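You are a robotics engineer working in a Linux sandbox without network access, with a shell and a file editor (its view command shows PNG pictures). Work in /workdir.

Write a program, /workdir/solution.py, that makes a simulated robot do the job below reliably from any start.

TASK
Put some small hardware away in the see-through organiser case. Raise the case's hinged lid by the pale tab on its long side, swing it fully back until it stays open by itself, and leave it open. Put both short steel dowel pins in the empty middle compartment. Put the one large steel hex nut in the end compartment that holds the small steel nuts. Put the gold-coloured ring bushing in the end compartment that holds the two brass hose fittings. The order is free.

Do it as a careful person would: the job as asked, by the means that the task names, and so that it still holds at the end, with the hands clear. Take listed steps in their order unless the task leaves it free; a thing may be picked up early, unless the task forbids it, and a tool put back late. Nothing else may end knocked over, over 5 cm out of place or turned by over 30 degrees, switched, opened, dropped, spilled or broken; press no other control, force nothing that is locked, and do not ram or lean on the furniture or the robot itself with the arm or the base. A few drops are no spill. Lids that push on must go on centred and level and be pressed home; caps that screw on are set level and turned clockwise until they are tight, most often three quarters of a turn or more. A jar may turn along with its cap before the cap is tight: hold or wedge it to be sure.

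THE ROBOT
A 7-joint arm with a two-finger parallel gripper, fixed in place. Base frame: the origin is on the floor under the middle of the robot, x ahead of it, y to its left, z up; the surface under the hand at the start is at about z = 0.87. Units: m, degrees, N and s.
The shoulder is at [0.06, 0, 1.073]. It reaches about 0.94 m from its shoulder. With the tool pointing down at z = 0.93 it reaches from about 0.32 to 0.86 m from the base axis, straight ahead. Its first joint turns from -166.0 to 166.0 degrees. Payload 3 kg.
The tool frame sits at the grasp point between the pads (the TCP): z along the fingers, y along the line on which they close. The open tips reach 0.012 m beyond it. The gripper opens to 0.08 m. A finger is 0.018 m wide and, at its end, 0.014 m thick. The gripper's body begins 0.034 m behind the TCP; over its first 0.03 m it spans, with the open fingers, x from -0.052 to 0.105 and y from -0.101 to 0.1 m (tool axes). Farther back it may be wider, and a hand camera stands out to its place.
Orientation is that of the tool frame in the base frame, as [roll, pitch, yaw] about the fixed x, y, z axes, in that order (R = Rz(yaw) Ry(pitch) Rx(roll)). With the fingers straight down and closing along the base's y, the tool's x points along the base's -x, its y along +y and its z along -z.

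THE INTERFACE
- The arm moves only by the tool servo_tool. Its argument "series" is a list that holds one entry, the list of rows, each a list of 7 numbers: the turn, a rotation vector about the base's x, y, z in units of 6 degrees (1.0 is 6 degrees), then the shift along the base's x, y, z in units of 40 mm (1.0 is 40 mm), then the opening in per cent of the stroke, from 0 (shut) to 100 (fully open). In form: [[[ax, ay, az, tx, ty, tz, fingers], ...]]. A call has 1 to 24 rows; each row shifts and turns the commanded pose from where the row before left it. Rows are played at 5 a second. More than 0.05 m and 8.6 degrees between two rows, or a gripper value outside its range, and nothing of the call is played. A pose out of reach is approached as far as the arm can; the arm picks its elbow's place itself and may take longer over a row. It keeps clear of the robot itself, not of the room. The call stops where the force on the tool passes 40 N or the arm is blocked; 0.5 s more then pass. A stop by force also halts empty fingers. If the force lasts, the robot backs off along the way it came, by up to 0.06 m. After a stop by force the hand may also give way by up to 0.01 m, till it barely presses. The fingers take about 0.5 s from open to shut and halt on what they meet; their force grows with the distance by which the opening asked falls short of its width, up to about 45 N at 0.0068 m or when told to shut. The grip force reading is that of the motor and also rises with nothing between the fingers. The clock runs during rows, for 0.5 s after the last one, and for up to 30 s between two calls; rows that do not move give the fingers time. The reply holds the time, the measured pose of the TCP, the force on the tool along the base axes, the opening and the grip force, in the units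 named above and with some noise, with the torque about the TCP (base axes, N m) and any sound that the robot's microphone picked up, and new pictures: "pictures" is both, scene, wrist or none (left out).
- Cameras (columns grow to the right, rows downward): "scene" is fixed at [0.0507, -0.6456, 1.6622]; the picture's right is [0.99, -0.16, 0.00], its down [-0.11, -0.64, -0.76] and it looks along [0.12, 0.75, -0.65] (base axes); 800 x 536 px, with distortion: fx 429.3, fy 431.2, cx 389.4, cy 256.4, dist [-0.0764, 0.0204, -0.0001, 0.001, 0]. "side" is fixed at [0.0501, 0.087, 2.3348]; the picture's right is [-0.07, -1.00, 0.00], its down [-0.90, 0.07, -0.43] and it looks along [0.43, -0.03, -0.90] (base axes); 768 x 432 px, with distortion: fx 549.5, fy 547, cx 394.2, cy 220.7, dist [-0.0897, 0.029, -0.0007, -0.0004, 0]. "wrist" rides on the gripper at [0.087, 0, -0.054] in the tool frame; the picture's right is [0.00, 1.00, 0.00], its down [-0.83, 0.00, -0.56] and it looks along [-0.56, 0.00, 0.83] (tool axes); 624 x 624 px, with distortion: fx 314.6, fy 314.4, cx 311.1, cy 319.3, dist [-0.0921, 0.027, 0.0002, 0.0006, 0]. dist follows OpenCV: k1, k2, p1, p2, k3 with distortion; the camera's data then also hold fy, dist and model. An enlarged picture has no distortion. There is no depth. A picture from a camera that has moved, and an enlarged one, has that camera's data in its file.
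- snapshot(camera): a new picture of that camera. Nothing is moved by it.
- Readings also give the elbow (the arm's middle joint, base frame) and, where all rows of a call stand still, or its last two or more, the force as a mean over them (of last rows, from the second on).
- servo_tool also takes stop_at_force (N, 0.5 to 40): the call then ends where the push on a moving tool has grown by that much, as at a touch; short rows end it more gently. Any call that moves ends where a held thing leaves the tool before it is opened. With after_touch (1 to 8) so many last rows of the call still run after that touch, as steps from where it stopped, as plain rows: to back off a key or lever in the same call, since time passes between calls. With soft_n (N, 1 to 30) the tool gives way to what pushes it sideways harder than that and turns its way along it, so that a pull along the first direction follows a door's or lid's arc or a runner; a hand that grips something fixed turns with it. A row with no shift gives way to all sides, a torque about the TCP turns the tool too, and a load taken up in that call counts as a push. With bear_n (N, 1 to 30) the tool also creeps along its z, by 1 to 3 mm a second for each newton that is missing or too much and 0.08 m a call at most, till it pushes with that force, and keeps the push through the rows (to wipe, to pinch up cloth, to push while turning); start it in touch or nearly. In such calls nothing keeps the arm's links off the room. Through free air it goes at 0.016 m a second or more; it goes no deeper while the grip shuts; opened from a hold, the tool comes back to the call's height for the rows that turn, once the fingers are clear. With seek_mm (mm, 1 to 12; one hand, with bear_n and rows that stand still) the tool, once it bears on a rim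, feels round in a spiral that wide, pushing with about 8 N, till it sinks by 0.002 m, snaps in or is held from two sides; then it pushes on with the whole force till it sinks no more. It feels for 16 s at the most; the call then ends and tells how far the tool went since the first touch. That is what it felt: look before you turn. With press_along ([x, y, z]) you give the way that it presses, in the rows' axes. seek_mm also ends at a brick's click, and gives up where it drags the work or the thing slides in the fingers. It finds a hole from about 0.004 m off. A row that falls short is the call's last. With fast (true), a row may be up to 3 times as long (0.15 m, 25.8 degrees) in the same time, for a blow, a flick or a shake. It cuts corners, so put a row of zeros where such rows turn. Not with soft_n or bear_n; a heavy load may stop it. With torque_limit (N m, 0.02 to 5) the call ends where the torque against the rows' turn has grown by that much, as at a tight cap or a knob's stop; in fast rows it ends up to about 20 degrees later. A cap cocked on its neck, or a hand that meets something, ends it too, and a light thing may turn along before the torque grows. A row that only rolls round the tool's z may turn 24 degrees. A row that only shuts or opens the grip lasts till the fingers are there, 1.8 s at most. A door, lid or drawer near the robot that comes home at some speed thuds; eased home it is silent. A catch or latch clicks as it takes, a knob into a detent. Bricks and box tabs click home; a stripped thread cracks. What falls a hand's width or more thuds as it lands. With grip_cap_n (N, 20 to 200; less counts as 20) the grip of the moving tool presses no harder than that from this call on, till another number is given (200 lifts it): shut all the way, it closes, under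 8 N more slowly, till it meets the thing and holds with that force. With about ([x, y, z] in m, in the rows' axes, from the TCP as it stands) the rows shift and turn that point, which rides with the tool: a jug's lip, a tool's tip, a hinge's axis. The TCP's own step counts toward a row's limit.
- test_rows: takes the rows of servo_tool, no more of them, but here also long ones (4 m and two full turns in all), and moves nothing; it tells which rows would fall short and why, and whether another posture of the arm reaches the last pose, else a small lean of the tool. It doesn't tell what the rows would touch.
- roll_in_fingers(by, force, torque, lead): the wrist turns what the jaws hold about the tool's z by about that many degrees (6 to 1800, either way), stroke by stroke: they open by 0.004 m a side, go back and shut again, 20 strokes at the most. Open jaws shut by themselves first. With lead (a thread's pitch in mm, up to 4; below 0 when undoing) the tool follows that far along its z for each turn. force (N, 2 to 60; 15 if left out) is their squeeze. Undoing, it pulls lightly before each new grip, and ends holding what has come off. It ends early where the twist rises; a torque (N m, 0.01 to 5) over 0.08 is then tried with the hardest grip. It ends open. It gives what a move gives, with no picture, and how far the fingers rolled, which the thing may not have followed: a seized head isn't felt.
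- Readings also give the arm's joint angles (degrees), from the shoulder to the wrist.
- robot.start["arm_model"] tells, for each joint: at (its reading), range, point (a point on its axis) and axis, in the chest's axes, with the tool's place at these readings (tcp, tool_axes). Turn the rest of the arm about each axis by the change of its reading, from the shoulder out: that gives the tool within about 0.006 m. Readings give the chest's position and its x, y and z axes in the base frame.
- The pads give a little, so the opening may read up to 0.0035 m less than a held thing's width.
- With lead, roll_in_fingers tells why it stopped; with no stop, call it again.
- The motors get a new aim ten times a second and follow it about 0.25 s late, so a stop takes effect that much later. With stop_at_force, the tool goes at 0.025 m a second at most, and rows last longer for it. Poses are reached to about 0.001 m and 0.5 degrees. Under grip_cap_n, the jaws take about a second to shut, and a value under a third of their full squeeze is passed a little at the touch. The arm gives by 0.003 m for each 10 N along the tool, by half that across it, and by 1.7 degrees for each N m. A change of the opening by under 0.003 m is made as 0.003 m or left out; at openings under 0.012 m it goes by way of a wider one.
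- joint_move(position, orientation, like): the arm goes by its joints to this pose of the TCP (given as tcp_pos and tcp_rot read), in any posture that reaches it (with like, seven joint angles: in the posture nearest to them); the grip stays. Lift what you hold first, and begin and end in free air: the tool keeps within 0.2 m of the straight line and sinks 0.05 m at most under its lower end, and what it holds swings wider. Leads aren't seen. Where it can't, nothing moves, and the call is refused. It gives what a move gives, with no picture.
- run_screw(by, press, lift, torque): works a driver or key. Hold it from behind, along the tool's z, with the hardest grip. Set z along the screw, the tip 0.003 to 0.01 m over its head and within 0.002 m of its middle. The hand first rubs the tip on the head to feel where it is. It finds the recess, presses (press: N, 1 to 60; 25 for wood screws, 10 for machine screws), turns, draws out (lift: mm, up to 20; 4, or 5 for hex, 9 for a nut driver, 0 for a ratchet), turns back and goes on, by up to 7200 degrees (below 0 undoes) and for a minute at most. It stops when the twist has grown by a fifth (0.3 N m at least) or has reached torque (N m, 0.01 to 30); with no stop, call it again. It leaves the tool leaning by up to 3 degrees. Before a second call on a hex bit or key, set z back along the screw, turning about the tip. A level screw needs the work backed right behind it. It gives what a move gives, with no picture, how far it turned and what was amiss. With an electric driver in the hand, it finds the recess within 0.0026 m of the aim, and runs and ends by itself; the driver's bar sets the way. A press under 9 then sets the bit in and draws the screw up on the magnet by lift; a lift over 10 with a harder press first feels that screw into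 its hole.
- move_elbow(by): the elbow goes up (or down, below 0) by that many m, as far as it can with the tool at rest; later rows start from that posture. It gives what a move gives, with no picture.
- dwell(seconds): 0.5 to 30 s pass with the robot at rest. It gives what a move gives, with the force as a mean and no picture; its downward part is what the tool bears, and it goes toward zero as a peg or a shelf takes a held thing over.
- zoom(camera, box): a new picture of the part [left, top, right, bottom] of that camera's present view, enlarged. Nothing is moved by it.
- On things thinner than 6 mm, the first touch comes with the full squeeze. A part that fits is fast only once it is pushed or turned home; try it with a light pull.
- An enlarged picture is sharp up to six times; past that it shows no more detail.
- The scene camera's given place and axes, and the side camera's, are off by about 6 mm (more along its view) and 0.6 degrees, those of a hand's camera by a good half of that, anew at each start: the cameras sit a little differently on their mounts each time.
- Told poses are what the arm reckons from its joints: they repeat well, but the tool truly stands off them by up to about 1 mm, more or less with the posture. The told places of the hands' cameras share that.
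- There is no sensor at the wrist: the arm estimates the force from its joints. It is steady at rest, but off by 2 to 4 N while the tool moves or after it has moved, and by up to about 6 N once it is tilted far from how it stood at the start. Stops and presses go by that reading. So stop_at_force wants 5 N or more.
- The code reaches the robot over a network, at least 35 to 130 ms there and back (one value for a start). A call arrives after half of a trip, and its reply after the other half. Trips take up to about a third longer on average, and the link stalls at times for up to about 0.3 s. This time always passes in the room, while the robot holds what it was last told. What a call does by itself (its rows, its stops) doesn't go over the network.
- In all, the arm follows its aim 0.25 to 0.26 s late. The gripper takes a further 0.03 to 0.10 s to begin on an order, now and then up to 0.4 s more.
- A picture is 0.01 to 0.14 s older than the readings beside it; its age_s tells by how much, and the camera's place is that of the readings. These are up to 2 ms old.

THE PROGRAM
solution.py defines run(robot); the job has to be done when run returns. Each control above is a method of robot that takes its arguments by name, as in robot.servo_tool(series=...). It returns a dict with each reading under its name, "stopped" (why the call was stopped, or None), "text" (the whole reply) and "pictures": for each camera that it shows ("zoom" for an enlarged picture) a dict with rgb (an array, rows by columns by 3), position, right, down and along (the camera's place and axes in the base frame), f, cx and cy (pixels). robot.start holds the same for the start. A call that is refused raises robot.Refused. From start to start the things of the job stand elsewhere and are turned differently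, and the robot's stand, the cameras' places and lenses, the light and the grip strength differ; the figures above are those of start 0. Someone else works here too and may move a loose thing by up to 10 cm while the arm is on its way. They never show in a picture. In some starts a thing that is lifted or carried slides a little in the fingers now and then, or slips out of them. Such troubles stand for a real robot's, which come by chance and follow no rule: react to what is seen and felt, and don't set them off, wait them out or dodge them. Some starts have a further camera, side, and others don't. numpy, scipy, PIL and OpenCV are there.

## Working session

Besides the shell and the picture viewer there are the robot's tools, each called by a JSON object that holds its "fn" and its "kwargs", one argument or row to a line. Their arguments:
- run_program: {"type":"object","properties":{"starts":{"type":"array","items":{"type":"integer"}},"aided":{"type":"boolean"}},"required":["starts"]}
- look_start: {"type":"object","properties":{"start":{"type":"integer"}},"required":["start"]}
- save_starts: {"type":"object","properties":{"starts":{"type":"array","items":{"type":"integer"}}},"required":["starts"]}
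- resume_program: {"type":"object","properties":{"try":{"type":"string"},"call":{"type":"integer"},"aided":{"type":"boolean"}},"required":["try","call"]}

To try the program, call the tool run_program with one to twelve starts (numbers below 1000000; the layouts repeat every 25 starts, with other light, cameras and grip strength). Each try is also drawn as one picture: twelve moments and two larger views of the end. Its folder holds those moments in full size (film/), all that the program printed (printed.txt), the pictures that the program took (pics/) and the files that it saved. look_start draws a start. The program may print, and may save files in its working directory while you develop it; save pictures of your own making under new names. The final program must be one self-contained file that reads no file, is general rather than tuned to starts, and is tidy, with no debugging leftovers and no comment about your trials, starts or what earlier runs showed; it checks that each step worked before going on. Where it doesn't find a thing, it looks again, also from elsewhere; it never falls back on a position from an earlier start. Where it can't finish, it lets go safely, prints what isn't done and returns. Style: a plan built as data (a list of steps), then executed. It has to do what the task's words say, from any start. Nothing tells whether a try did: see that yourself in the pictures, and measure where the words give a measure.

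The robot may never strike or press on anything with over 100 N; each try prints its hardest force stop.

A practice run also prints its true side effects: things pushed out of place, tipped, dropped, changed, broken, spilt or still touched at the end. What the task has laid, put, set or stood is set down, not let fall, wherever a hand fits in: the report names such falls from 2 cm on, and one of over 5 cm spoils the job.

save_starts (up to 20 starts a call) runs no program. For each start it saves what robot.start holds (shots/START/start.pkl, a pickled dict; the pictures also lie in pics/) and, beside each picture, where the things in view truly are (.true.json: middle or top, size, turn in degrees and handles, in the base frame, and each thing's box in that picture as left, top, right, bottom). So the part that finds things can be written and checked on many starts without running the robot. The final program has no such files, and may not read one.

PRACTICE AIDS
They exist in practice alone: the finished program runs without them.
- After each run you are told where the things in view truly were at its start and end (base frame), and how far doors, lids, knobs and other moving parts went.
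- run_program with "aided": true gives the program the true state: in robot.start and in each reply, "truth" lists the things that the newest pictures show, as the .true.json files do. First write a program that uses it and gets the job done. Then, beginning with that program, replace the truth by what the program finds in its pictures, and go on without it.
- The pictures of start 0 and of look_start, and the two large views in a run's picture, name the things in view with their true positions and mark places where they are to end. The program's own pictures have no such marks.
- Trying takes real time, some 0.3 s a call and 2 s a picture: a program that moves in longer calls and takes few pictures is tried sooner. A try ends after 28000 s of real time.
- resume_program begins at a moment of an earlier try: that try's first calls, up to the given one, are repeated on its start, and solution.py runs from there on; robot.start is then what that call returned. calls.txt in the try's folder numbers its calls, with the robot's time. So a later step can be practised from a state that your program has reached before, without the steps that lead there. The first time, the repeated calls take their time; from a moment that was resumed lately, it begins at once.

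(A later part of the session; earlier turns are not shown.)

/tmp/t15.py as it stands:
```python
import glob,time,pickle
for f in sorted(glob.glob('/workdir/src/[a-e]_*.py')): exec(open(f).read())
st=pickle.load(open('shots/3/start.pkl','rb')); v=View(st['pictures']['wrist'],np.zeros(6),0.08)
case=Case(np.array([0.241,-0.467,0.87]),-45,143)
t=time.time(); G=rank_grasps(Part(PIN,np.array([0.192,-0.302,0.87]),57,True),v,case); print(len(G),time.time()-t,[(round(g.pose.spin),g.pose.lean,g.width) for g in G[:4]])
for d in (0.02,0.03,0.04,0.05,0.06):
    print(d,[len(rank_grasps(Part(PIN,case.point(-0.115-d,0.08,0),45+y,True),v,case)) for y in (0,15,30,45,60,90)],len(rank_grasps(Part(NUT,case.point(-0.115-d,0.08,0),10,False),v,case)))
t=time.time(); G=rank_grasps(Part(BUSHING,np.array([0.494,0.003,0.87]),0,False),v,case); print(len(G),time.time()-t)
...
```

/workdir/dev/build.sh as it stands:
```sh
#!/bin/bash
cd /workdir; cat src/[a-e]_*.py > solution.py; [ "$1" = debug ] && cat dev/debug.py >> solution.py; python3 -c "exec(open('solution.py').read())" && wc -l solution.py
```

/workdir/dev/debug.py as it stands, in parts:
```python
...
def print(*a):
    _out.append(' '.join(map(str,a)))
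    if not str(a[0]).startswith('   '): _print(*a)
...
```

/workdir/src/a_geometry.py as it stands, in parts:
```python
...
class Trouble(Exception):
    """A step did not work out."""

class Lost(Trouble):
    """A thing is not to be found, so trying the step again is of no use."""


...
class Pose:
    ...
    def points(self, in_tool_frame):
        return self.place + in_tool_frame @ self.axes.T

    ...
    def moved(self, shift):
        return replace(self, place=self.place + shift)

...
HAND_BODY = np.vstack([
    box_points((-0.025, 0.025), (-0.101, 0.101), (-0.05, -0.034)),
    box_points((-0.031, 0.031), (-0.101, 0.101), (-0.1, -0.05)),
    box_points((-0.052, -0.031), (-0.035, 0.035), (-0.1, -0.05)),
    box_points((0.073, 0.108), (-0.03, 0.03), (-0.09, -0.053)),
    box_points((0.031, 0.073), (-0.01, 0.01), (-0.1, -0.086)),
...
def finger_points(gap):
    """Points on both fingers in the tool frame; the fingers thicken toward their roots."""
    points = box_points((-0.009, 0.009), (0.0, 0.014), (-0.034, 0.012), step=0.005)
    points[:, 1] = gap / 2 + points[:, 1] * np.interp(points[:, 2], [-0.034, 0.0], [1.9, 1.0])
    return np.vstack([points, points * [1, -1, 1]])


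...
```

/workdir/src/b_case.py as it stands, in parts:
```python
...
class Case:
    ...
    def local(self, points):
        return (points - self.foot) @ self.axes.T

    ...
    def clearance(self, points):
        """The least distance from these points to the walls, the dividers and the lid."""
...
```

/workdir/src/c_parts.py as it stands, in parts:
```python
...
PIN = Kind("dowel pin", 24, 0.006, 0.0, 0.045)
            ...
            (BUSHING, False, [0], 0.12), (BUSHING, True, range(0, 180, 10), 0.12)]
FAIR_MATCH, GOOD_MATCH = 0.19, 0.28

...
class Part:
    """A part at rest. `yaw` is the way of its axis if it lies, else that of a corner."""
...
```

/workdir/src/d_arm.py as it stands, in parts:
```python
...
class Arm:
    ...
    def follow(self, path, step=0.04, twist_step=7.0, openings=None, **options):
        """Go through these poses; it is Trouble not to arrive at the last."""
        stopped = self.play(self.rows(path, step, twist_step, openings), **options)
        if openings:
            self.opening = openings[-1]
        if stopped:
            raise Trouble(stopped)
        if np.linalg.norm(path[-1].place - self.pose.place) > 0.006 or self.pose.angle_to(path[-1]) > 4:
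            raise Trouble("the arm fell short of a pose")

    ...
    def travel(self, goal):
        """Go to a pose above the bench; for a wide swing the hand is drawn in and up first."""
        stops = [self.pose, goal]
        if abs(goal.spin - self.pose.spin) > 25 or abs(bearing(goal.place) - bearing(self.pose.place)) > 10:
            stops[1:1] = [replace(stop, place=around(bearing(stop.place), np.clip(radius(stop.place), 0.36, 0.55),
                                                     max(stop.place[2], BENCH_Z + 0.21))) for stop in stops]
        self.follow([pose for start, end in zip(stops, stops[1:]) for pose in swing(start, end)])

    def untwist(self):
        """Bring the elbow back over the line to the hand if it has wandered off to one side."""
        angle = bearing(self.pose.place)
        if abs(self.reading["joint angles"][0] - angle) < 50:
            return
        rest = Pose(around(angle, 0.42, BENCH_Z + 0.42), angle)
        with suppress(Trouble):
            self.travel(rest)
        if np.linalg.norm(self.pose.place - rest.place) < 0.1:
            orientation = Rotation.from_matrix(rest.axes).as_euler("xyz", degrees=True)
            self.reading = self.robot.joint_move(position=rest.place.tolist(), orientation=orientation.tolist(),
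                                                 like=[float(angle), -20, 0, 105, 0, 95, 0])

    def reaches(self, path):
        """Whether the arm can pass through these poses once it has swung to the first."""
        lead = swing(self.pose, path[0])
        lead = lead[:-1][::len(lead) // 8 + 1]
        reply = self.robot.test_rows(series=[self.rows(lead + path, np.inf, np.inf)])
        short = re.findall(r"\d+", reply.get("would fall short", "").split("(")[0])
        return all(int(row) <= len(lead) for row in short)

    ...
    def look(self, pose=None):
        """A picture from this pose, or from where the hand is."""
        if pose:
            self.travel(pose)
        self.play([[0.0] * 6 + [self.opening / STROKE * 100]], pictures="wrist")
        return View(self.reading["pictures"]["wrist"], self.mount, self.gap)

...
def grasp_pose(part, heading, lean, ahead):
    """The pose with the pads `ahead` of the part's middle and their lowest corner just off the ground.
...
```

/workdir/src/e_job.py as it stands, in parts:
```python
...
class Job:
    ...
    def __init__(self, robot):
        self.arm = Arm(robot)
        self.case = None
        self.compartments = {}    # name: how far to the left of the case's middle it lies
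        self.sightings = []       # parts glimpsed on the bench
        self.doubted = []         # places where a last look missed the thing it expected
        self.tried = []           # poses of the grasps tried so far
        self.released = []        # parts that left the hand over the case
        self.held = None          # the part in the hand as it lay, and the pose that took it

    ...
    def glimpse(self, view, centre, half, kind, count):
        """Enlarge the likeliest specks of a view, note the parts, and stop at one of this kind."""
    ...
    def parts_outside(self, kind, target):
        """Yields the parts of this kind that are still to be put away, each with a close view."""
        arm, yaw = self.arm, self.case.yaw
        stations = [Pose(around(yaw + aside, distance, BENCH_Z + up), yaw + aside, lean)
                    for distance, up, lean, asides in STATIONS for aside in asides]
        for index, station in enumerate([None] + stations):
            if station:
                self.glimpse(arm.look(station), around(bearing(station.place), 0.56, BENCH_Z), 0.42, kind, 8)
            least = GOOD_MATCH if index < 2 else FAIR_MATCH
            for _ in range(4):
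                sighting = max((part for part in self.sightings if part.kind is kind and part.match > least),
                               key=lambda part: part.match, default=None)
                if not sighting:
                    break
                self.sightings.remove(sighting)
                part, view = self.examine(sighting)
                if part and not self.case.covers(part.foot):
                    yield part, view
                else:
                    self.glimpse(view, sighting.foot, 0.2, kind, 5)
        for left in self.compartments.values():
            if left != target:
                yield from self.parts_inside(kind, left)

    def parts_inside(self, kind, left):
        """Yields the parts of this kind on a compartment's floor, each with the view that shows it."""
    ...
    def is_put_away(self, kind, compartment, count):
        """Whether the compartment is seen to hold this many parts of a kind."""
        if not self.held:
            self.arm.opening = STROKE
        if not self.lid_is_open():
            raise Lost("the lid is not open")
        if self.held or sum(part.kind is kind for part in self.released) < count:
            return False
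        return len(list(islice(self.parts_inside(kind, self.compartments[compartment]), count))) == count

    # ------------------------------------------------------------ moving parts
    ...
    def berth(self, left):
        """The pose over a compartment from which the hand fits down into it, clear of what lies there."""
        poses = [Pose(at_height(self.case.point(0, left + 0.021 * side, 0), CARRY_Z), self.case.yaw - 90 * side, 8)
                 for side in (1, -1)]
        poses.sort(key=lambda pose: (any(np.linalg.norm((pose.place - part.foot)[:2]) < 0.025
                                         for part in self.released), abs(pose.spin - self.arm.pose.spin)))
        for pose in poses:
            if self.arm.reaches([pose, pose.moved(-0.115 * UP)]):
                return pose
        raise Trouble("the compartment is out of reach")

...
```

{"fn": "run_program", "kwargs": {
  "starts": [103,109],
  "aided": true
}}

```text
start 103: the program ran to its end; ended at 831 s after 456 calls; force stops 0; side effects: none; picture: runs/019_start103/film.png
truly, at the start (base frame, m): fitting organiser box lid middle [0.239, -0.465, 0.967], turned to -0.0 degrees (shut 0.0, open 150.0); dowel pin middle [0.422, -0.039, 0.876], turned 61.0 degrees; fitting organiser box middle compartment top [0.24, -0.467, 0.873], turned -135.0 degrees; dowel pin middle [0.897, -0.074, 0.876], turned 178.0 degrees; hex nut middle [0.488, -0.148, 0.875], turned -117.0 degrees; fitting organiser box left compartment top [0.323, -0.384, 0.873], turned -135.0 degrees; bronze bushing middle [0.494, 0.003, 0.882], turned 40.0 degrees; steel parallel middle [0.583, -0.58, 1.268], turned -134.0 degrees
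truly, at the end (base frame, m): fitting organiser box lid middle [0.388, -0.623, 1.039], turned to 142.3 degrees (shut 0.0, open 150.0); dowel pin middle [0.169, -0.429, 0.879], turned -142.0 degrees; fitting organiser box middle compartment top [0.243, -0.473, 0.873], turned -136.0 degrees; dowel pin middle [0.228, -0.487, 0.879], turned 44.0 degrees; hex nut middle [0.313, -0.409, 0.878], turned -16.0 degrees; fitting organiser box left compartment top [0.327, -0.392, 0.873], turned -136.0 degrees; bronze bushing middle [0.174, -0.538, 0.885], turned -94.0 degrees; fitting organiser box right compartment top [0.159, -0.554, 0.873], turned -136.0 degrees; fitting organiser box middle [0.243, -0.473, 0.917], turned -136.0 degrees; hose fitting middle [0.119, -0.462, 0.891], turned -130.0 degrees; hose fitting middle [0.095, -0.486, 0.891], turned -135.0 degrees; hex nut middle [0.251, -0.334, 0.876], turned -139.0 degrees; hex nut middle [0.269, -0.314, 0.876], turned -132.0 degrees; hex nut middle [0.291, -0.294, 0.876], turned -129.0 degrees; steel parallel middle [0.583, -0.58, 1.268], turned -134.0 degrees; quick-change holder middle [0.353, -0.82, 1.293], turned -136.0 degrees
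truly, parts that move: fitting organiser box lid turns from 0 (shut) to 150 (open) degrees: -0 at the start, -0 to 142.5 on the way, 142.3 at the end
STAGED SHIFT case ('open', (0.05, 0.06), 10)
open the lid: the case is no longer where it was
STAGED SHIFT ring bushing (0.06, 0.07)
put the bushing with the hose fittings: the ring bushing is no longer where it was
STAGED SHIFT case ('berth ring bushing', (0.0, 0.098), 0)
STAGED SHIFT hex nut (0.01, 0.012)
put the large nut with the small nuts: the hex nut is no longer where it was
STAGED SHIFT case ('berth hex nut', (0.04, -0.03), 8)
put the large nut with the small nuts: the hand did not get down with the hex nut
STAGED SHIFT dowel pin (0.0, 0.04)
put a pin in the middle compartment: the dowel pin is no longer where it was
STAGED DROP dowel pin ('bring', 0.75) [ 0.139 -0.36   1.   ] [-0.153  0.001  0.131]
put a pin in the middle compartment: the dowel pin slipped out of the fingers
STAGED DROP dowel pin ('bring', 0.85) [ 0.172 -0.426  1.   ] [-0.083 -0.021  0.131]
put a pin in the middle compartment: the dowel pin slipped out of the fingers
All is put away.

start 109: the program ran to its end; ended at 1797 s after 1060 calls; force stops 0; side effects: none; picture: runs/019_start109/film.png
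truly, at the start (base frame, m): fitting organiser box lid middle [0.548, -0.11, 0.967], turned to -0.0 degrees (shut 0.0, open 150.0); dowel pin middle [0.504, 0.439, 0.876], turned -64.0 degrees; fitting organiser box middle compartment top [0.55, -0.11, 0.873], turned -90.0 degrees; dowel pin middle [0.7, 0.628, 0.876], turned -127.0 degrees; hex nut middle [0.524, 0.343, 0.875], turned -102.0 degrees; fitting organiser box left compartment top [0.55, 0.007, 0.873], turned -90.0 degrees; bronze bushing middle [0.397, 0.327, 0.882], turned -151.0 degrees; fitting organiser box right compartment top [0.55, -0.227, 0.873], turned -90.0 degrees; steel parallel middle [0.872, 0.052, 1.268], turned -89.0 degrees; plastic case middle [0.922, 0.24, 1.282], turned -89.0 degrees; vee block middle [0.882, 0.377, 1.285], turned -90.0 degrees
truly, at the end (base frame, m): fitting organiser box lid middle [0.76, -0.113, 1.038], turned to 142.8 degrees (shut 0.0, open 150.0); dowel pin middle [0.552, -0.14, 0.89], turned -90.0 degrees; fitting organiser box middle compartment top [0.552, -0.112, 0.873], turned -90.0 degrees; dowel pin middle [0.552, -0.133, 0.879], turned -90.0 degrees; hex nut middle [0.552, -0.021, 0.878], turned -150.0 degrees; fitting organiser box left compartment top [0.552, 0.004, 0.873], turned -90.0 degrees; bronze bushing middle [0.552, -0.207, 0.885], turned 64.0 degrees; fitting organiser box right compartment top [0.551, -0.229, 0.873], turned -90.0 degrees; fitting organiser box middle [0.552, -0.112, 0.917], turned -90.0 degrees; hose fitting middle [0.457, -0.194, 0.891], turned -83.0 degrees; hose fitting middle [0.458, -0.228, 0.891], turned -89.0 degrees; hex nut middle [0.457, -0.011, 0.876], turned -93.0 degrees; hex nut middle [0.455,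 0.017, 0.876], turned -86.0 degrees; hex nut middle [0.456, 0.046, 0.876], turned -83.0 degrees; steel parallel middle [0.872, 0.052, 1.268], turned -89.0 degrees; quick-change holder middle [0.88, -0.28, 1.293], turned -91.0 degrees
truly, parts that move: fitting organiser box lid turns from 0 (shut) to 150 (open) degrees: -0 at the start, -0 to 142.8 on the way, 142.8 at the end; red tool cabinet top drawer slides from 0 (shut) to 344 (open) mm: 0 at the start, 0 to 0 on the way, 0 at the end
STAGED SHIFT case ('open', (0.05, 0.06), 10)
open the lid: the case is no longer where it was
STAGED SHIFT ring bushing (0.06, 0.07)
put the bushing with the hose fittings: the ring bushing is no longer where it was
STAGED SHIFT case ('berth ring bushing', (0.0, 0.098), 0)
STAGED SHIFT hex nut (0.01, 0.012)
put the large nut with the small nuts: the hex nut is no longer where it was
STAGED SHIFT case ('berth hex nut', (0.04, -0.03), 8)
put the large nut with the small nuts: the hand did not get down with the hex nut
STAGED SHIFT dowel pin (0.0, 0.04)
put a pin in the middle compartment: the dowel pin is no longer where it was
STAGED DROP dowel pin ('bring', 0.75) [ 0.404 -0.064  1.002] [-0.147  0.049  0.131]
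put a pin in the middle compartment: the dowel pin slipped out of the fingers
STAGED DROP dowel pin ('bring', 0.85) [ 0.414 -0.134  0.999] [-0.138 -0.021  0.129]
put a pin in the middle compartment: the dowel pin slipped out of the fingers
put the other pin in the middle compartment: the arm fell short of a pose
put the other pin in the middle compartment: the arm fell short of a pose
put the other pin in the middle compartment: the arm fell short of a pose
put the other pin in the middle compartment: the arm fell short of a pose
put the other pin in the middle compartment: the arm fell short of a pose
put the other pin in the middle compartment: the arm fell short of a pose
put the other pin in the middle compartment: no dowel pin is to be seen where the hand can get at it
Not done: put the other pin in the middle compartment
```

```bash
cd /workdir; grep -v "^   grip\|^   follow" runs/019_start109/debug.txt | awk '/STAGED DROP dowel pin \(.bring., 0.85/{f=1} f' | grep -v "guess.*\[('[a-z]*', [01], -\?0\.[01]" | sed 's/ft_torque.*q \[/q [/' | cut -c1-220 | head -48; cat >> /tmp/t15.py <<'EOF'
p=Part(PIN,np.array([0.192,-0.302,0.87]),57,True)
for h in (135,140,-45):
  for lean in (0,5,10,20):
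    pose=grasp_pose(p,h,lean,-0.005); pts=pose.points(np.vstack([HAND_BODY,finger_points(0.063)]))
    print(h,lean,'spin %.0f stretch %.3f room %.4f'%(pose.spin,pose.stretch,case.clearance(pts)), case.local(pose.place).round(3))
EOF
python3 /tmp/t15.py | tail -12
```

```text
STAGED DROP dowel pin ('bring', 0.85) [ 0.414 -0.134  0.999] [-0.138 -0.021  0.129]
put a pin in the middle compartment: the dowel pin slipped out of the fingers
   guess [ 0.397 -0.108] d0.27 [('dow', 1, 0.5), ('hex', 1, 0.02), ('hex', 0, -0.05)] ('[ 0.405 -0.105]', 51)
   guess [ 0.405 -0.105] d0.27 [('dow', 1, 0.48), ('hex', 1, -0.02), ('hex', 0, -0.06)] ('[ 0.405 -0.105]', 50)
   grasps 6 at [-0.146  0.007] r 0.36 ['spin 198 lean 10 open 0.060 w 0.012 str 0.238']
   ease False err [ 0.772 -0.277 -0.081] F [-1.9, -1.1, 1.1] t 785.0
   ease False err [0.7   0.1   0.123] F [-1.3, -2.6, 1.3] t 800.4
   guess [ 0.552 -0.134] d0.27 [('dow', 1, 0.53), ('hex', 1, -0.02), ('hex', 0, -0.09)] ('[ 0.552 -0.133]', 91)
   guess [ 0.552 -0.134] d0.27 [('dow', 1, 0.53), ('hex', 1, 0.02), ('hex', 0, -0.08)] ('[ 0.552 -0.132]', 93)
   guess [ 0.489 -0.065] d0.32 [('dow', 1, 0.22), ('hex', 1, 0.16), ('hex', 0, -0.05)] ('[ 0.483 -0.085]', 180)
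   guess [ 0.55  -0.119] d0.32 [('dow', 1, 0.61), ('hex', 1, 0.11), ('hex', 0, -0.05)] ('[ 0.552 -0.132]', 90)
   guess [0.503 0.439] d0.27 [('dow', 1, 0.55), ('hex', 1, 0.01), ('hex', 0, -0.06)] ('[0.503 0.44 ]', 116)
   grasps 765 at [-0.048  0.552] r 0.62 ['spin 61 lean 0 open 0.038 w 0.012 str 0.538']
   guess [0.503 0.44 ] d0.14 [('dow', 1, 0.43), ('hex', 1, 0.12), ('hex', 0, -0.07)] ('[0.502 0.44 ]', 116)
   ease False err [ 0.605 -0.737 -0.3  ] F [-1.5, -2.3, 0.3] t 860.6
   ease True err [ 0.8   -0.2    8.831] F [-3.3, -2.3, 1.7] t 878.0
   guess [ 0.552 -0.134] d0.27 [('dow', 1, 0.27), ('hex', 1, -0.06), ('hex', 0, -0.09)] ('[ 0.551 -0.132]', 90)
   guess [ 0.551 -0.133] d0.27 [('dow', 1, 0.32), ('hex', 1, -0.06), ('hex', 0, -0.08)] ('[ 0.551 -0.132]', 90)
   guess [ 0.562 -0.139] d0.28 [('dow', 1, 0.28), ('hex', 1, 0.16), ('hex', 0, -0.02)] ('[ 0.551 -0.132]', 90)
   guess [ 0.489 -0.067] d0.32 [('hex', 1, 0.25), ('dow', 1, 0.2), ('hex', 0, 0.01)] ('[ 0.491 -0.064]', 99)
   guess [ 0.551 -0.119] d0.32 [('dow', 1, 0.21), ('hex', 1, -0.01), ('hex', 0, -0.03)] ('[ 0.553 -0.133]', 91)
   guess [0.131 0.221] d0.26 [('dow', 1, 0.22), ('hex', 1, 0.01), ('hex', 0, -0.04)] ('[0.145 0.212]', 175)
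   guess [ 0.515 -0.42 ] d0.63 [('dow', 1, 0.2), ('hex', 0, 0.14), ('hex', 1, 0.08)] ('[ 0.516 -0.437]', 97)
   guess [ 0.446 -0.57 ] d0.33 [('dow', 1, 0.22), ('hex', 0, -0.02), ('hex', 1, -0.13)] ('[ 0.455 -0.563]', 0)
   guess [ 0.518 -0.558] d0.33 [('dow', 1, 0.22), ('hex', 0, 0.05), ('hex', 1, -0.15)] ('[ 0.5   -0.574]', 26)
   guess [ 0.516 -0.774] d0.38 [('rin', 1, 0.26), ('rin', 0, 0.01)] ('[ 0.519 -0.787]', 3)
   guess [ 0.504 -0.708] d0.69 [('rin', 1, 0.21), ('rin', 0, 0.14), ('hex', 1, -0.06)] ('[ 0.507 -0.717]', 0)
   guess [ 0.516 -0.559] d0.59 [('dow', 1, 0.21), ('hex', 0, 0.07), ('hex', 1, -0.11)] ('[ 0.5   -0.573]', 25)
   PLAY None | clock: 1126.6 tcp_pos: [-0.1437, 0.3655, 1.08] tcp_rot: [-179.6, 0.3, -61.1] force: [-0.4, -2.6, 0.5] q [162.3, -30.0, -39.1, 140.5, -20.9, 64.9, 17.4]
put the other pin in the middle compartment: the arm fell short of a pose
   guess [ 0.552 -0.134] d0.27 [('dow', 1, 0.26), ('hex', 1, -0.06), ('hex', 0, -0.09)] ('[ 0.551 -0.132]', 90)
   guess [ 0.551 -0.133] d0.27 [('dow', 1, 0.26), ('hex', 1, -0.05), ('hex', 0, -0.1)] ('[ 0.551 -0.132]', 90)
   guess [ 0.446 -0.16 ] d0.25 [('hex', 1, 0.21), ('dow', 1, 0.12), ('hex', 0, 0.01)] ('[ 0.446 -0.158]', 0)
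   guess [ 0.554 -0.139] d0.27 [('dow', 1, 0.28), ('hex', 1, -0.05), ('hex', 0, -0.13)] ('[ 0.551 -0.132]', 90)
   guess [ 0.552 -0.134] d0.32 [('dow', 1, 0.25), ('hex', 1, 0.02), ('hex', 0, -0.11)] ('[ 0.553 -0.133]', 92)
   guess [ 0.551 -0.133] d0.32 [('dow', 1, 0.21), ('hex', 1, -0.03), ('hex', 0, -0.11)] ('[ 0.554 -0.132]', 94)
   guess [ 0.551 -0.118] d0.32 [('dow', 1, 0.2), ('hex', 1, -0.03), ('hex', 0, -0.04)] ('[ 0.555 -0.132]', 95)
   guess [ 0.499 -0.105] d0.32 [('dow', 1, 0.21), ('hex', 1, 0.1), ('hex', 0, 0.02)] ('[ 0.48  -0.088]', 114)
   guess [ 0.552 -0.134] d0.31 [('dow', 1, 0.28), ('hex', 0, -0.11), ('hex', 1, -0.28)] ('[ 0.552 -0.132]', 90)
   PLAY None | clock: 1198.5 tcp_pos: [-0.144, 0.366, 1.0858] tcp_rot: [179.8, 0.1, -60.9] force: [-0.7, -2.6, 0.7] q [163.2, -30.5, -39.8, 139.7, -20.7, 66.0, 17.2]
put the other pin in the middle compartment: the arm fell short of a pose
   guess [ 0.552 -0.134] d0.27 [('dow', 1, 0.26), ('hex', 1, -0.06), ('hex', 0, -0.08)] ('[ 0.551 -0.132]', 90)
   guess [ 0.551 -0.133] d0.27 [('dow', 1, 0.29), ('hex', 1, -0.05), ('hex', 0, -0.1)] ('[ 0.551 -0.133]', 90)
   guess [ 0.563 -0.14 ] d0.28 [('dow', 1, 0.27), ('hex', 1, 0.15), ('hex', 0, -0.01)] ('[ 0.551 -0.133]', 90)
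   guess [ 0.551 -0.118] d0.32 [('dow', 1, 0.21), ('hex', 1, -0.02), ('hex', 0, -0.03)] ('[ 0.551 -0.132]', 90)
   guess [ 0.499 -0.105] d0.32 [('dow', 1, 0.2), ('hex', 1, 0.1), ('hex', 0, 0.02)] ('[ 0.481 -0.087]', 116)
   PLAY None | clock: 1267.0 tcp_pos: [-0.1474, 0.3657, 1.0846] tcp_rot: [-179.7, 0.1, -60.3] force: [-1.3, -1.7, 0.2] q [163.6, -30.0, -39.7, 139.6, -20.8, 65.8, 17.0]
put the other pin in the middle compartment: the arm fell short of a pose
135 0 spin 201 stretch 0.247 room 0.0005 [-0.146  0.083  0.015]
135 5 spin 201 stretch 0.229 room 0.0017 [-0.147  0.083  0.015]
135 10 spin 201 stretch 0.213 room 0.0017 [-0.147  0.083  0.016]
135 20 spin 201 stretch 0.184 room 0.0017 [-0.148  0.083  0.017]
140 0 spin 206 stretch 0.247 room 0.0000 [-0.146  0.083  0.015]
140 5 spin 206 stretch 0.230 room 0.0000 [-0.147  0.083  0.015]
140 10 spin 206 stretch 0.214 room 0.0000 [-0.147  0.083  0.016]
140 20 spin 206 stretch 0.186 room 0.0000 [-0.148  0.083  0.017]
-45 0 spin 22 stretch 0.238 room 0.0009 [-0.156  0.081  0.015]
-45 5 spin 22 stretch 0.257 room 0.0000 [-0.156  0.081  0.015]
-45 10 spin 22 stretch 0.275 room 0.0000 [-0.155  0.081  0.016]
-45 20 spin 22 stretch 0.314 room 0.0000 [-0.155  0.081  0.017]
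```

```bash
cd /workdir; python3 - <<'EOF'
p='src/a_geometry.py'; s=open(p).read()
s=s.replace('''class Lost(Trouble):''','''class FellShort(Trouble):
    """The arm did not reach a pose, though nothing was in its way."""


class Lost(Trouble):''')
open(p,'w').write(s)
p='src/c_parts.py'; s=open(p).read()
s=s.replace("FAIR_MATCH, GOOD_MATCH = 0.19, 0.28","FAIR_MATCH, GOOD_MATCH = 0.22, 0.28")
open(p,'w').write(s)
p='src/d_arm.py'; s=open(p).read()
s=s.replace('raise Trouble("the arm fell short of a pose")','raise FellShort("the arm fell short of a pose")')
s=s.replace('''        with suppress(Trouble):
            self.travel(rest)''','''        with suppress(FellShort):
            self.travel(rest)''')
s=s.replace('''        """A picture from this pose, or from where the hand is."""
        if pose:
            self.travel(pose)
''','''        """A picture from as near this pose as the arm gets, or from where the hand is."""
        if pose:
            with suppress(FellShort):
                self.travel(pose)
''')
open(p,'w').write(s)
p='src/e_job.py'; s=open(p).read()
s=s.replace('''        self.held = None          #''','''        self.inside = []          # parts seen in the compartment that was checked last
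        self.held = None          #''')
s=s.replace('''        return len(list(islice(self.parts_inside(kind, self.compartments[compartment]), count))) == count
''','''        self.inside = [part for part, _ in islice(self.parts_inside(kind, self.compartments[compartment]), count)]
        return len(self.inside) == count
''')
a=s.index("        poses.sort(key=lambda pose: (any("); b=s.index("            if self.arm.reaches([pose, pose.moved(-0.115")
s=s[:a]+'''
        def room(pose):
            return min([0.035] + [np.linalg.norm((pose.place - part.foot)[:2]) for part in self.inside])

        for pose in sorted(poses, key=lambda pose: (-room(pose), abs(pose.spin - self.arm.pose.spin))):
'''+s[b:]
s=s.replace('''            if station:
                self.glimpse(arm.look(station)''','''            if station:
                arm.untwist()
                self.glimpse(arm.look(station)''')
open(p,'w').write(s)
EOF
grep -h "stopped\|PLAY" runs/019*/debug.txt | cut -c1-130 | sort | uniq -c | sort -rn | head; dev/build.sh; awk 'length>110' solution.py | wc -l; awk 'length>110 {print FNR": "length}' solution.py | tr '\n' ' '; python3 -m pyflakes solution.py 2>&1 | head
```

```text
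      1    PLAY None | clock: 1458.1 tcp_pos: [-0.1411, 0.3656, 1.0864] tcp_rot: [-180.0, 0.0, -60.8] force: [-1.7, -2.2, 1.2] ft_torque: 
      1    PLAY None | clock: 1397.0 tcp_pos: [-0.1463, 0.3661, 1.0854] tcp_rot: [-179.7, 0.3, -60.7] force: [0.2, 0.2, 0.1] ft_torque: [0
      1    PLAY None | clock: 1333.3 tcp_pos: [-0.1436, 0.3662, 1.0855] tcp_rot: [179.9, 0.2, -61.1] force: [-2.7, -1.7, 0.0] ft_torque: [
      1    PLAY None | clock: 1267.0 tcp_pos: [-0.1474, 0.3657, 1.0846] tcp_rot: [-179.7, 0.1, -60.3] force: [-1.3, -1.7, 0.2] ft_torque: 
      1    PLAY None | clock: 1198.5 tcp_pos: [-0.144, 0.366, 1.0858] tcp_rot: [179.8, 0.1, -60.9] force: [-0.7, -2.6, 0.7] ft_torque: [0.
      1    PLAY None | clock: 1126.6 tcp_pos: [-0.1437, 0.3655, 1.08] tcp_rot: [-179.6, 0.3, -61.1] force: [-0.4, -2.6, 0.5] ft_torque: [0
1243 solution.py
9
109: 111 649: 111 650: 113 711: 114 725: 112 1059: 114 1125: 115 1179: 113 1208: 115 
python3.13: No module named pyflakes
```

```bash
cd /workdir; cat src/e_job.py
```

```text
# ---------------------------------------------------------------- the job

OPEN_LID = 125.0              # beyond this angle the lid has fallen back and stays

# From where the bench is searched: distance, height, lean, and bearings counted from the case's.
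STATIONS = [(0.46, 0.41, 0, (35, 68, 0, -35)), (0.54, 0.29, -10, (25, 50, 70, -25)),
            (0.33, 0.29, 10, (60, 20, -20, -55))]

# The swing of the lid: its angle, the fingers' slant toward the hinge, the hand's sideways
# lean, the opening, and how far the grasp point lies beyond the tab's edge.
LID_SWING = np.array([
    (0, 65, 45, 0.080, 0.001), (4, 65, 45, 0.080, 0.001), (10, 63, 45, 0.080, 0.001),
    (20, 58, 45, 0.070, 0.001), (35, 48, 40, 0.050, 0.002), (50, 38, 30, 0.035, 0.003),
    (65, 28, 20, 0.025, 0.004), (80, 22, 10, 0.020, 0.005), (90, 22, 5, 0.020, 0.005),
    (95, 24, 5, 0.022, 0.005), (100, 27, 5, 0.025, 0.005), (105, 31, 5, 0.028, 0.005)])


def under_tab(case, side, angle):
    """The pose and opening that put the lower finger under the tab at this angle of the lid."""
    slant, lean, opening, beyond = (np.interp(angle, LID_SWING[:, 0], column) for column in LID_SWING.T[1:])
    edge = replace(case, lid=angle).on_lid(TAB_REACH, 0.0, -0.003)
    square = Pose(edge, case.yaw - 90 * side, 0.0, -side * slant)
    return replace(square.moved(square.axes @ [0, side * opening / 2, beyond]), lean=lean), opening


def viewpoints(spot, case):
    """Poses that look down on a spot of the bench from close by, those that see past the case first."""
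    angle, distance = bearing(spot), radius(spot)
    poses = []
    for aside, up in ((0, 0.2), (50, 0.17), (-50, 0.17)):
        pose = Pose(around(angle, np.clip(distance - 0.02, 0.33, 0.72), BENCH_Z + up), angle + aside,
                    -np.clip((distance - 0.62) * 100, 0, 20))
        while case.clearance(pose.points(np.vstack([HAND_BODY, finger_points(STROKE)]))) < 0.03:
            pose = pose.moved(0.02 * UP)
        poses.append(pose)
    return sorted(poses, key=lambda pose: case.hides(pose.points(CAMERA), spot))


class Job:
    """What is known of the scene, and the steps of the work."""

    def __init__(self, robot):
        self.arm = Arm(robot)
        self.case = None
        self.compartments = {}    # name: how far to the left of the case's middle it lies
        self.sightings = []       # parts glimpsed on the bench
        self.doubted = []         # places where a last look missed the thing it expected
        self.tried = []           # poses of the grasps tried so far
        self.released = []        # parts that left the hand over the case
        self.inside = []          # parts seen in the compartment that was checked last
        self.held = None          # the part in the hand as it lay, and the pose that took it

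    def doubt(self, name, place):
        """Stop when a last look misses a thing, unless a fresh search has shown it still there."""
        if all(np.linalg.norm(place - other) > 0.005 for other in self.doubted):
            self.doubted.append(place)
            raise Trouble(f"the {name} is no longer where it was")

    # ------------------------------------------------------------ the case and its lid

    def find_case(self):
        """Find the shut case, then measure it, and the camera's mount, from several sides."""
        arm, best = self.arm, (0.0, None)
        for distance, angle in product((0.46, 0.36), (0, 35, -35, 70, -70)):
            view = arm.look(Pose(around(angle, distance, BENCH_Z + 0.41), angle))
            best = max(best, search_case(view), key=lambda found: found[0])
            if best[0] > 0.7:
                break
        share, case = best
        if share < 0.45:
            raise Trouble("the case is not to be seen")
        views = [arm.look(Pose(case.point(back, left, up), case.yaw + heading, lean))
                 for back, left, up, heading, lean in (
                     (-0.04, -0.04, 0.35, 90, 0), (-0.04, 0, 0.33, 0, 0),
                     (-0.04, 0.04, 0.35, -90, 0), (-0.14, -0.05, 0.30, -90, 35))]
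        case = fit_case(views, case, [0.02, 0.02, 0.001, 3, 0, 0.003, 0.4])
        if min(rim_share(view, case) for view in views) < 0.5 or tab_contrast(views[1], case) < 0.1:
            arm.mount[:] = 0
            raise Trouble("the pictures of the case do not agree")
        self.case = case

    def knows_case(self):
        return self.case is not None

    def lid_is_open(self):
        """Look at the lid, and at where the case stands: it is light and may have been shifted."""
        self.arm.untwist()
        for back, up, lean in ((-0.06, 0.36, -18), (-0.02, 0.33, -25), (-0.12, 0.42, -12)):
            view = self.arm.look(Pose(self.case.point(back, 0, up), self.case.yaw, lean))
            found = follow_case(view, self.case)
            if found:
                shifted_by = np.linalg.norm(found.point(-0.1, 0.1, 0) - self.case.point(-0.1, 0.1, 0))
                self.case = found if shifted_by > 0.004 else replace(self.case, lid=found.lid)
                return found.lid > OPEN_LID
        raise Trouble("the case's lid is not made out")

    def confirm_case(self):
        if rim_share(self.arm.look(), self.case) < 0.8:
            self.doubt("case", self.case.foot)

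    def open_lid(self):
        """Hook a finger under the tab and swing the lid past upright, where it sinks back."""
        arm, case = self.arm, self.case
        back = case.axes[0]
        for side in (1, -1):
            hook = under_tab(case, side, 0)[0]
            way_in = [replace(hook, place=hook.place + 0.15 * UP, roll=0.0),
                      hook.moved(0.04 * UP - 0.035 * back), hook.moved(-0.007 * UP - 0.035 * back)]
            if arm.reaches(way_in + [under_tab(case, side, angle)[0] for angle in range(0, 106, 15)]):
                break
        else:
            raise Trouble("the tab is out of reach")
        arm.grip(STROKE)
        arm.travel(way_in[0])
        self.confirm_case()
        try:
            arm.follow(swing(way_in[0], way_in[1]) + way_in[2:], step=0.02, stop_at_force=15)
            self.confirm_case()
            arm.follow([hook.moved(-0.007 * UP)], step=0.006)
            poses, openings = zip(*(under_tab(case, side, angle) for angle in np.r_[0:5, 6:106:2.75]))
            arm.follow(poses, step=0.02, twist_step=5.0, openings=openings)
            arm.robot.dwell(seconds=1.5)
        finally:
            here = arm.pose.backed(0.025)
            arm.follow([here, here.moved(0.02 * UP - 0.08 * back)], step=0.02)
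        arm.grip(STROKE)

    def read_compartments(self):
        """Tell the end compartments apart by the brass fittings in one of them."""
        for back, up in ((-0.05, 0.30), (0.0, 0.34)):
            view = self.arm.look(Pose(self.case.point(back, 0, up), self.case.yaw, 5))
            (least, nuts), (most, fittings) = sorted(
                (brass_seen(view, self.case, left), left) for left in (-COMPARTMENT_PITCH, COMPARTMENT_PITCH))
            if most > 0.005 + 2 * least:
                self.compartments = {"nuts": nuts, "middle": 0.0, "fittings": fittings}
                return
        raise Trouble("the brass fittings are not made out")

    def knows_compartments(self):
        return bool(self.compartments)

    # ------------------------------------------------------------ finding parts

    def glimpse(self, view, centre, half, kind, count):
        """Enlarge the likeliest specks of a view, note the parts, and stop at one of this kind."""
        spots = [spot for _, spot in specks(view, centre, half)
                 if 0.2 < radius(spot) < 0.98
                 and not self.case.covers(spot) and not self.case.hides(view.place, spot)
                 and all(np.linalg.norm(spot - part.foot) > 0.025 for part in self.sightings)]
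        for spot in spots[:count]:
            guesses = self.arm.enlarge(view, spot).guesses()
            if guesses and guesses[0].match > FAIR_MATCH:
                self.sightings.append(guesses[0])
                if guesses[0].kind is kind and guesses[0].match > GOOD_MATCH:
                    return

    def recognise(self, view, spot, kind, least):
        """The part of this kind that lies at a spot of the present view, or None."""
        guesses = self.arm.enlarge(view, spot).guesses()
        return guesses[0] if guesses and guesses[0].kind is kind and guesses[0].match > least else None

    def examine(self, sighting):
        """Look at a sighting from close by, and from other sides while the match is in doubt."""
        for pose in viewpoints(sighting.foot, self.case):
            view = self.arm.look(pose)
            part = self.recognise(view, sighting.foot, sighting.kind, FAIR_MATCH)
            if not part or part.match > GOOD_MATCH:
                break
        return part, view

    def parts_outside(self, kind, target):
        """Yields the parts of this kind that are still to be put away, each with a close view."""
        arm, yaw = self.arm, self.case.yaw
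        stations = [Pose(around(yaw + aside, distance, BENCH_Z + up), yaw + aside, lean)
                    for distance, up, lean, asides in STATIONS for aside in asides]
        for index, station in enumerate([None] + stations):
            if station:
                arm.untwist()
                self.glimpse(arm.look(station), around(bearing(station.place), 0.56, BENCH_Z), 0.42, kind, 8)
            least = GOOD_MATCH if index < 2 else FAIR_MATCH
            for _ in range(4):
                sighting = max((part for part in self.sightings if part.kind is kind and part.match > least),
                               key=lambda part: part.match, default=None)
                if not sighting:
                    break
                self.sightings.remove(sighting)
                part, view = self.examine(sighting)
                if part and not self.case.covers(part.foot):
                    yield part, view
                else:
                    self.glimpse(view, sighting.foot, 0.2, kind, 5)
        for left in self.compartments.values():
            if left != target:
                yield from self.parts_inside(kind, left)

    def parts_inside(self, kind, left):
        """Yields the parts of this kind on a compartment's floor, each with the view that shows it."""
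        case, found = self.case, []
        floor = case.point(0, left, FLOOR_HEIGHT)

        def unclaimed(spot, room):
            back, aside, _ = case.local(spot)
            return (abs(back) < CASE_HALF[0] and abs(aside - left) < COMPARTMENT_PITCH / 2
                    and all(np.linalg.norm(spot - part.foot) > room for part in found))

        for back, up, lean in ((-0.02, 0.2, 0), (0.02, 0.24, 22), (-0.08, 0.22, -8)):
            view = self.arm.look(Pose(case.point(back, left, up), case.yaw, lean))
            spots = [part.foot for part in self.released if part.kind is kind]
            spots += [spot for _, spot in specks(view, floor, 0.18) if unclaimed(spot, 0)][:5]
            for spot in spots:
                part = unclaimed(spot, 0.012) and self.recognise(view, spot, kind, GOOD_MATCH)
                if part and unclaimed(part.foot, 0.009):
                    found.append(part)
                    yield part, view

    def is_put_away(self, kind, compartment, count):
        """Whether the compartment is seen to hold this many parts of a kind."""
        if not self.held:
            self.arm.opening = STROKE
        if not self.lid_is_open():
            raise Lost("the lid is not open")
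        if self.held or sum(part.kind is kind for part in self.released) < count:
            return False
        self.inside = [part for part, _ in islice(self.parts_inside(kind, self.compartments[compartment]), count)]
        return len(self.inside) == count

    # ------------------------------------------------------------ moving parts

    def was_tried(self, grasp):
        return any(np.linalg.norm(grasp.pose.place - pose.place) < 0.015 and grasp.pose.angle_to(pose) < 25
                   for pose in self.tried)

    def choose(self, kind, target):
        """A part that is still to be put away, and a grasp that the arm can make on it."""
        for part, view in self.parts_outside(kind, target):
            for grasp in sorted(rank_grasps(part, view, self.case)[:40], key=self.was_tried):
                if self.arm.reaches([grasp.pose.backed_to(CARRY_Z), grasp.pose]):
                    return part, grasp
        raise Lost(f"no {kind.name} is to be seen where the hand can get at it")

    def confirm_part(self, part):
        """The part as it lies now, seen from just over it unless the case is in the way."""
        view = self.arm.look()
        if not self.case.hides(view.place, part.foot):
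            now = self.recognise(view, part.foot, part.kind, FAIR_MATCH)
            if now and now.lies_like(part):
                return now
            self.doubt(part.kind.name, part.foot)
        return part

    def pick(self, part, grasp):
        """Take a part and lift it."""
        arm, sighting = self.arm, replace(part, match=1.0)
        self.sightings.append(sighting)
        self.tried.append(grasp.pose)
        arm.opening = grasp.opening
        arm.travel(grasp.pose.backed_to(CARRY_Z))
        arm.follow([grasp.pose.backed(0.05)], step=0.01, stop_at_force=10)
        now = self.confirm_part(part)
        pose = grasp.pose.moved(now.foot - part.foot)
        arm.follow([pose.backed(0.04)])
        if arm.ease_down(pose) and arm.pose.place[2] > pose.place[2] + 0.002:
            raise Trouble(f"the hand met something over the {part.kind.name}")
        arm.grip(0)
        if abs(arm.gap - grasp.width) > 0.004:
            arm.grip(grasp.opening)
            raise Trouble(f"the fingers did not close squarely on the {part.kind.name}")
        self.sightings.remove(sighting)
        self.held = now, arm.pose
        self.carry([arm.pose.moved(0.01 * UP), arm.pose.backed_to(CARRY_Z)])

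    def carry(self, path):
        try:
            self.arm.follow(path, step=0.03)
        finally:
            self.mind_grip()

    def mind_grip(self):
        """If the held part has slipped out, note where to look for it."""
        self.arm.grip(0)
        if self.arm.gap < 0.004:
            part, self.held = replace(self.held[0], foot=at_height(self.arm.pose.place, BENCH_Z)), None
            self.sightings.append(replace(part, match=1.0))
            if self.case.covers(part.foot, 0.06):
                self.released.append(replace(part, foot=part.foot + FLOOR_HEIGHT * UP))
            raise Trouble(f"the {part.kind.name} slipped out of the fingers")

    def berth(self, left):
        """The pose over a compartment from which the hand fits down into it, clear of what lies there."""
        poses = [Pose(at_height(self.case.point(0, left + 0.021 * side, 0), CARRY_Z), self.case.yaw - 90 * side, 8)
                 for side in (1, -1)]

        def room(pose):
            return min([0.035] + [np.linalg.norm((pose.place - part.foot)[:2]) for part in self.inside])

        for pose in sorted(poses, key=lambda pose: (-room(pose), abs(pose.spin - self.arm.pose.spin))):
            if self.arm.reaches([pose, pose.moved(-0.115 * UP)]):
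                return pose
        raise Trouble("the compartment is out of reach")

    def bring(self, berth, left):
        """Carry the held part round the front of the case, so that it passes over no other compartment."""
        here, case = self.arm.pose, self.case
        back, aside, _ = case.local(here.place)
        lane = -CASE_HALF[0] - 0.05
        stops = [here]
        if back > lane and abs(aside - left) > 0.08:
            corner = at_height(case.point(lane, np.clip(aside, -0.23, 0.23), 0), CARRY_Z)
            stops.append(Pose(corner, bearing(corner) + here.spin, berth.lean))
        if back < lane or abs(aside - left) > 0.08:
            front = berth.place + lane * case.axes[0]
            stops.append(replace(berth, place=front, heading=bearing(front) + berth.spin))
        stops.append(berth)
        self.carry([pose for start, end in zip(stops, stops[1:]) for pose in swing(start, end)])

    def set_down(self, ground):
        """Lower the held part from where the hand is to the ground, let go and rise again."""
        arm, above = self.arm, self.arm.pose
        part, taken = self.held
        in_hand = np.vstack([(part.corners() - taken.place) @ taken.axes, finger_points(0)])
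        landing = replace(above, place=at_height(above.place, ground - np.min(in_hand @ above.axes[2])))
        arm.ease_down(landing.moved(0.0015 * UP))
        self.mind_grip()
        if arm.pose.place[2] - landing.place[2] > 0.016:
            raise Trouble(f"the hand did not get down with the {part.kind.name}")
        arm.grip(arm.gap + 0.016)
        self.held = None
        self.released.append(replace(part, foot=at_height(above.place, ground)))
        arm.follow([above], step=0.02)

    def put_away(self, kind, compartment, count):
        """Put one more part of a kind into its compartment."""
        left = self.compartments[compartment]
        if not self.held:
            self.pick(*self.choose(kind, left))
        self.bring(self.berth(left), left)
        self.set_down(self.case.foot[2] + FLOOR_HEIGHT)

    def withdraw(self):
        """Bring the hand up out of whatever it is in."""
        here = self.arm.pose
        if here.place[2] < CARRY_Z - 0.005:
            upright = abs(here.lean) < 9 and abs(here.roll) < 9
            self.arm.follow([here.moved((CARRY_Z - here.place[2]) * UP) if upright else here.backed_to(CARRY_Z)],
                            step=0.02)

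    def empty_hand(self):
        """Lay a part that is still held back where it came from."""
        if self.held:
            part, taken = self.held
            self.arm.travel(taken.backed_to(CARRY_Z))
            self.carry([taken.moved(0.03 * UP)])
            self.set_down(part.foot[2])
            self.withdraw()


# ---------------------------------------------------------------- the plan

@dataclass(frozen=True)
class Step:
    """`act` is tried until `check` holds. Nothing more is done after a vital step has failed."""
    name: str
    act: Callable
    check: Callable
    arguments: tuple = ()
    attempts: int = 8
    vital: bool = False


PLAN = [
    Step("find the case", Job.find_case, Job.knows_case, attempts=3, vital=True),
    Step("open the lid", Job.open_lid, Job.lid_is_open, attempts=4, vital=True),
    Step("tell the end compartments apart", Job.read_compartments, Job.knows_compartments, attempts=2, vital=True),
    Step("put the bushing with the hose fittings", Job.put_away, Job.is_put_away, (BUSHING, "fittings", 1)),
    Step("put the large nut with the small nuts", Job.put_away, Job.is_put_away, (NUT, "nuts", 1)),
    Step("put a pin in the middle compartment", Job.put_away, Job.is_put_away, (PIN, "middle", 1)),
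    Step("put the other pin in the middle compartment", Job.put_away, Job.is_put_away, (PIN, "middle", 2)),
    Step("leave the lid open", Job.open_lid, Job.lid_is_open, attempts=2),
]


def achieve(job, step, troubles):
    """Work at one step; returns whether its check holds in the end."""
    for attempts_left in range(step.attempts, -1, -1):
        try:
            if step.check(job, *step.arguments):
                return True
            if attempts_left:
                step.act(job, *step.arguments)
        except troubles as trouble:
            print(f"{step.name}: {trouble}")
            with suppress(*troubles):
                job.withdraw()
            if isinstance(trouble, Lost):
                break
    with suppress(*troubles):
        job.empty_hand()
    return False


def run(robot):
    job, undone = Job(robot), []
    for index, step in enumerate(PLAN):
        if not achieve(job, step, (Trouble, robot.Refused)):
            undone += PLAN[index:] if step.vital else [step]
            if step.vital:
                break
    print("Not done: " + "; ".join(step.name for step in undone) if undone else "All is put away.")
```

```bash
cd /workdir; ls; ls dev src; wc -l solution.py; cat dev/build.sh; awk 'length>110{print FILENAME": "FNR": "length}' src/*.py
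```

```text
dev
pics
runs
shots
solution.py
src
start0
dev:
base.py
build.sh
collect.py
data.py
debug.py
faults.py
kin.py
load.py
mont.py
zooms.py

src:
a_geometry.py
b_case.py
c_parts.py
d_arm.py
e_job.py
1243 solution.py
#!/bin/bash
cd /workdir; cat src/[a-e]_*.py > solution.py; [ "$1" = debug ] && cat dev/debug.py >> solution.py; python3 -c "exec(open('solution.py').read())" && wc -l solution.py
src/a_geometry.py: 109: 111
src/c_parts.py: 216: 111
src/c_parts.py: 217: 113
src/d_arm.py: 58: 114
src/d_arm.py: 72: 112
src/e_job.py: 226: 114
src/e_job.py: 292: 115
src/e_job.py: 346: 113
src/e_job.py: 375: 115
```

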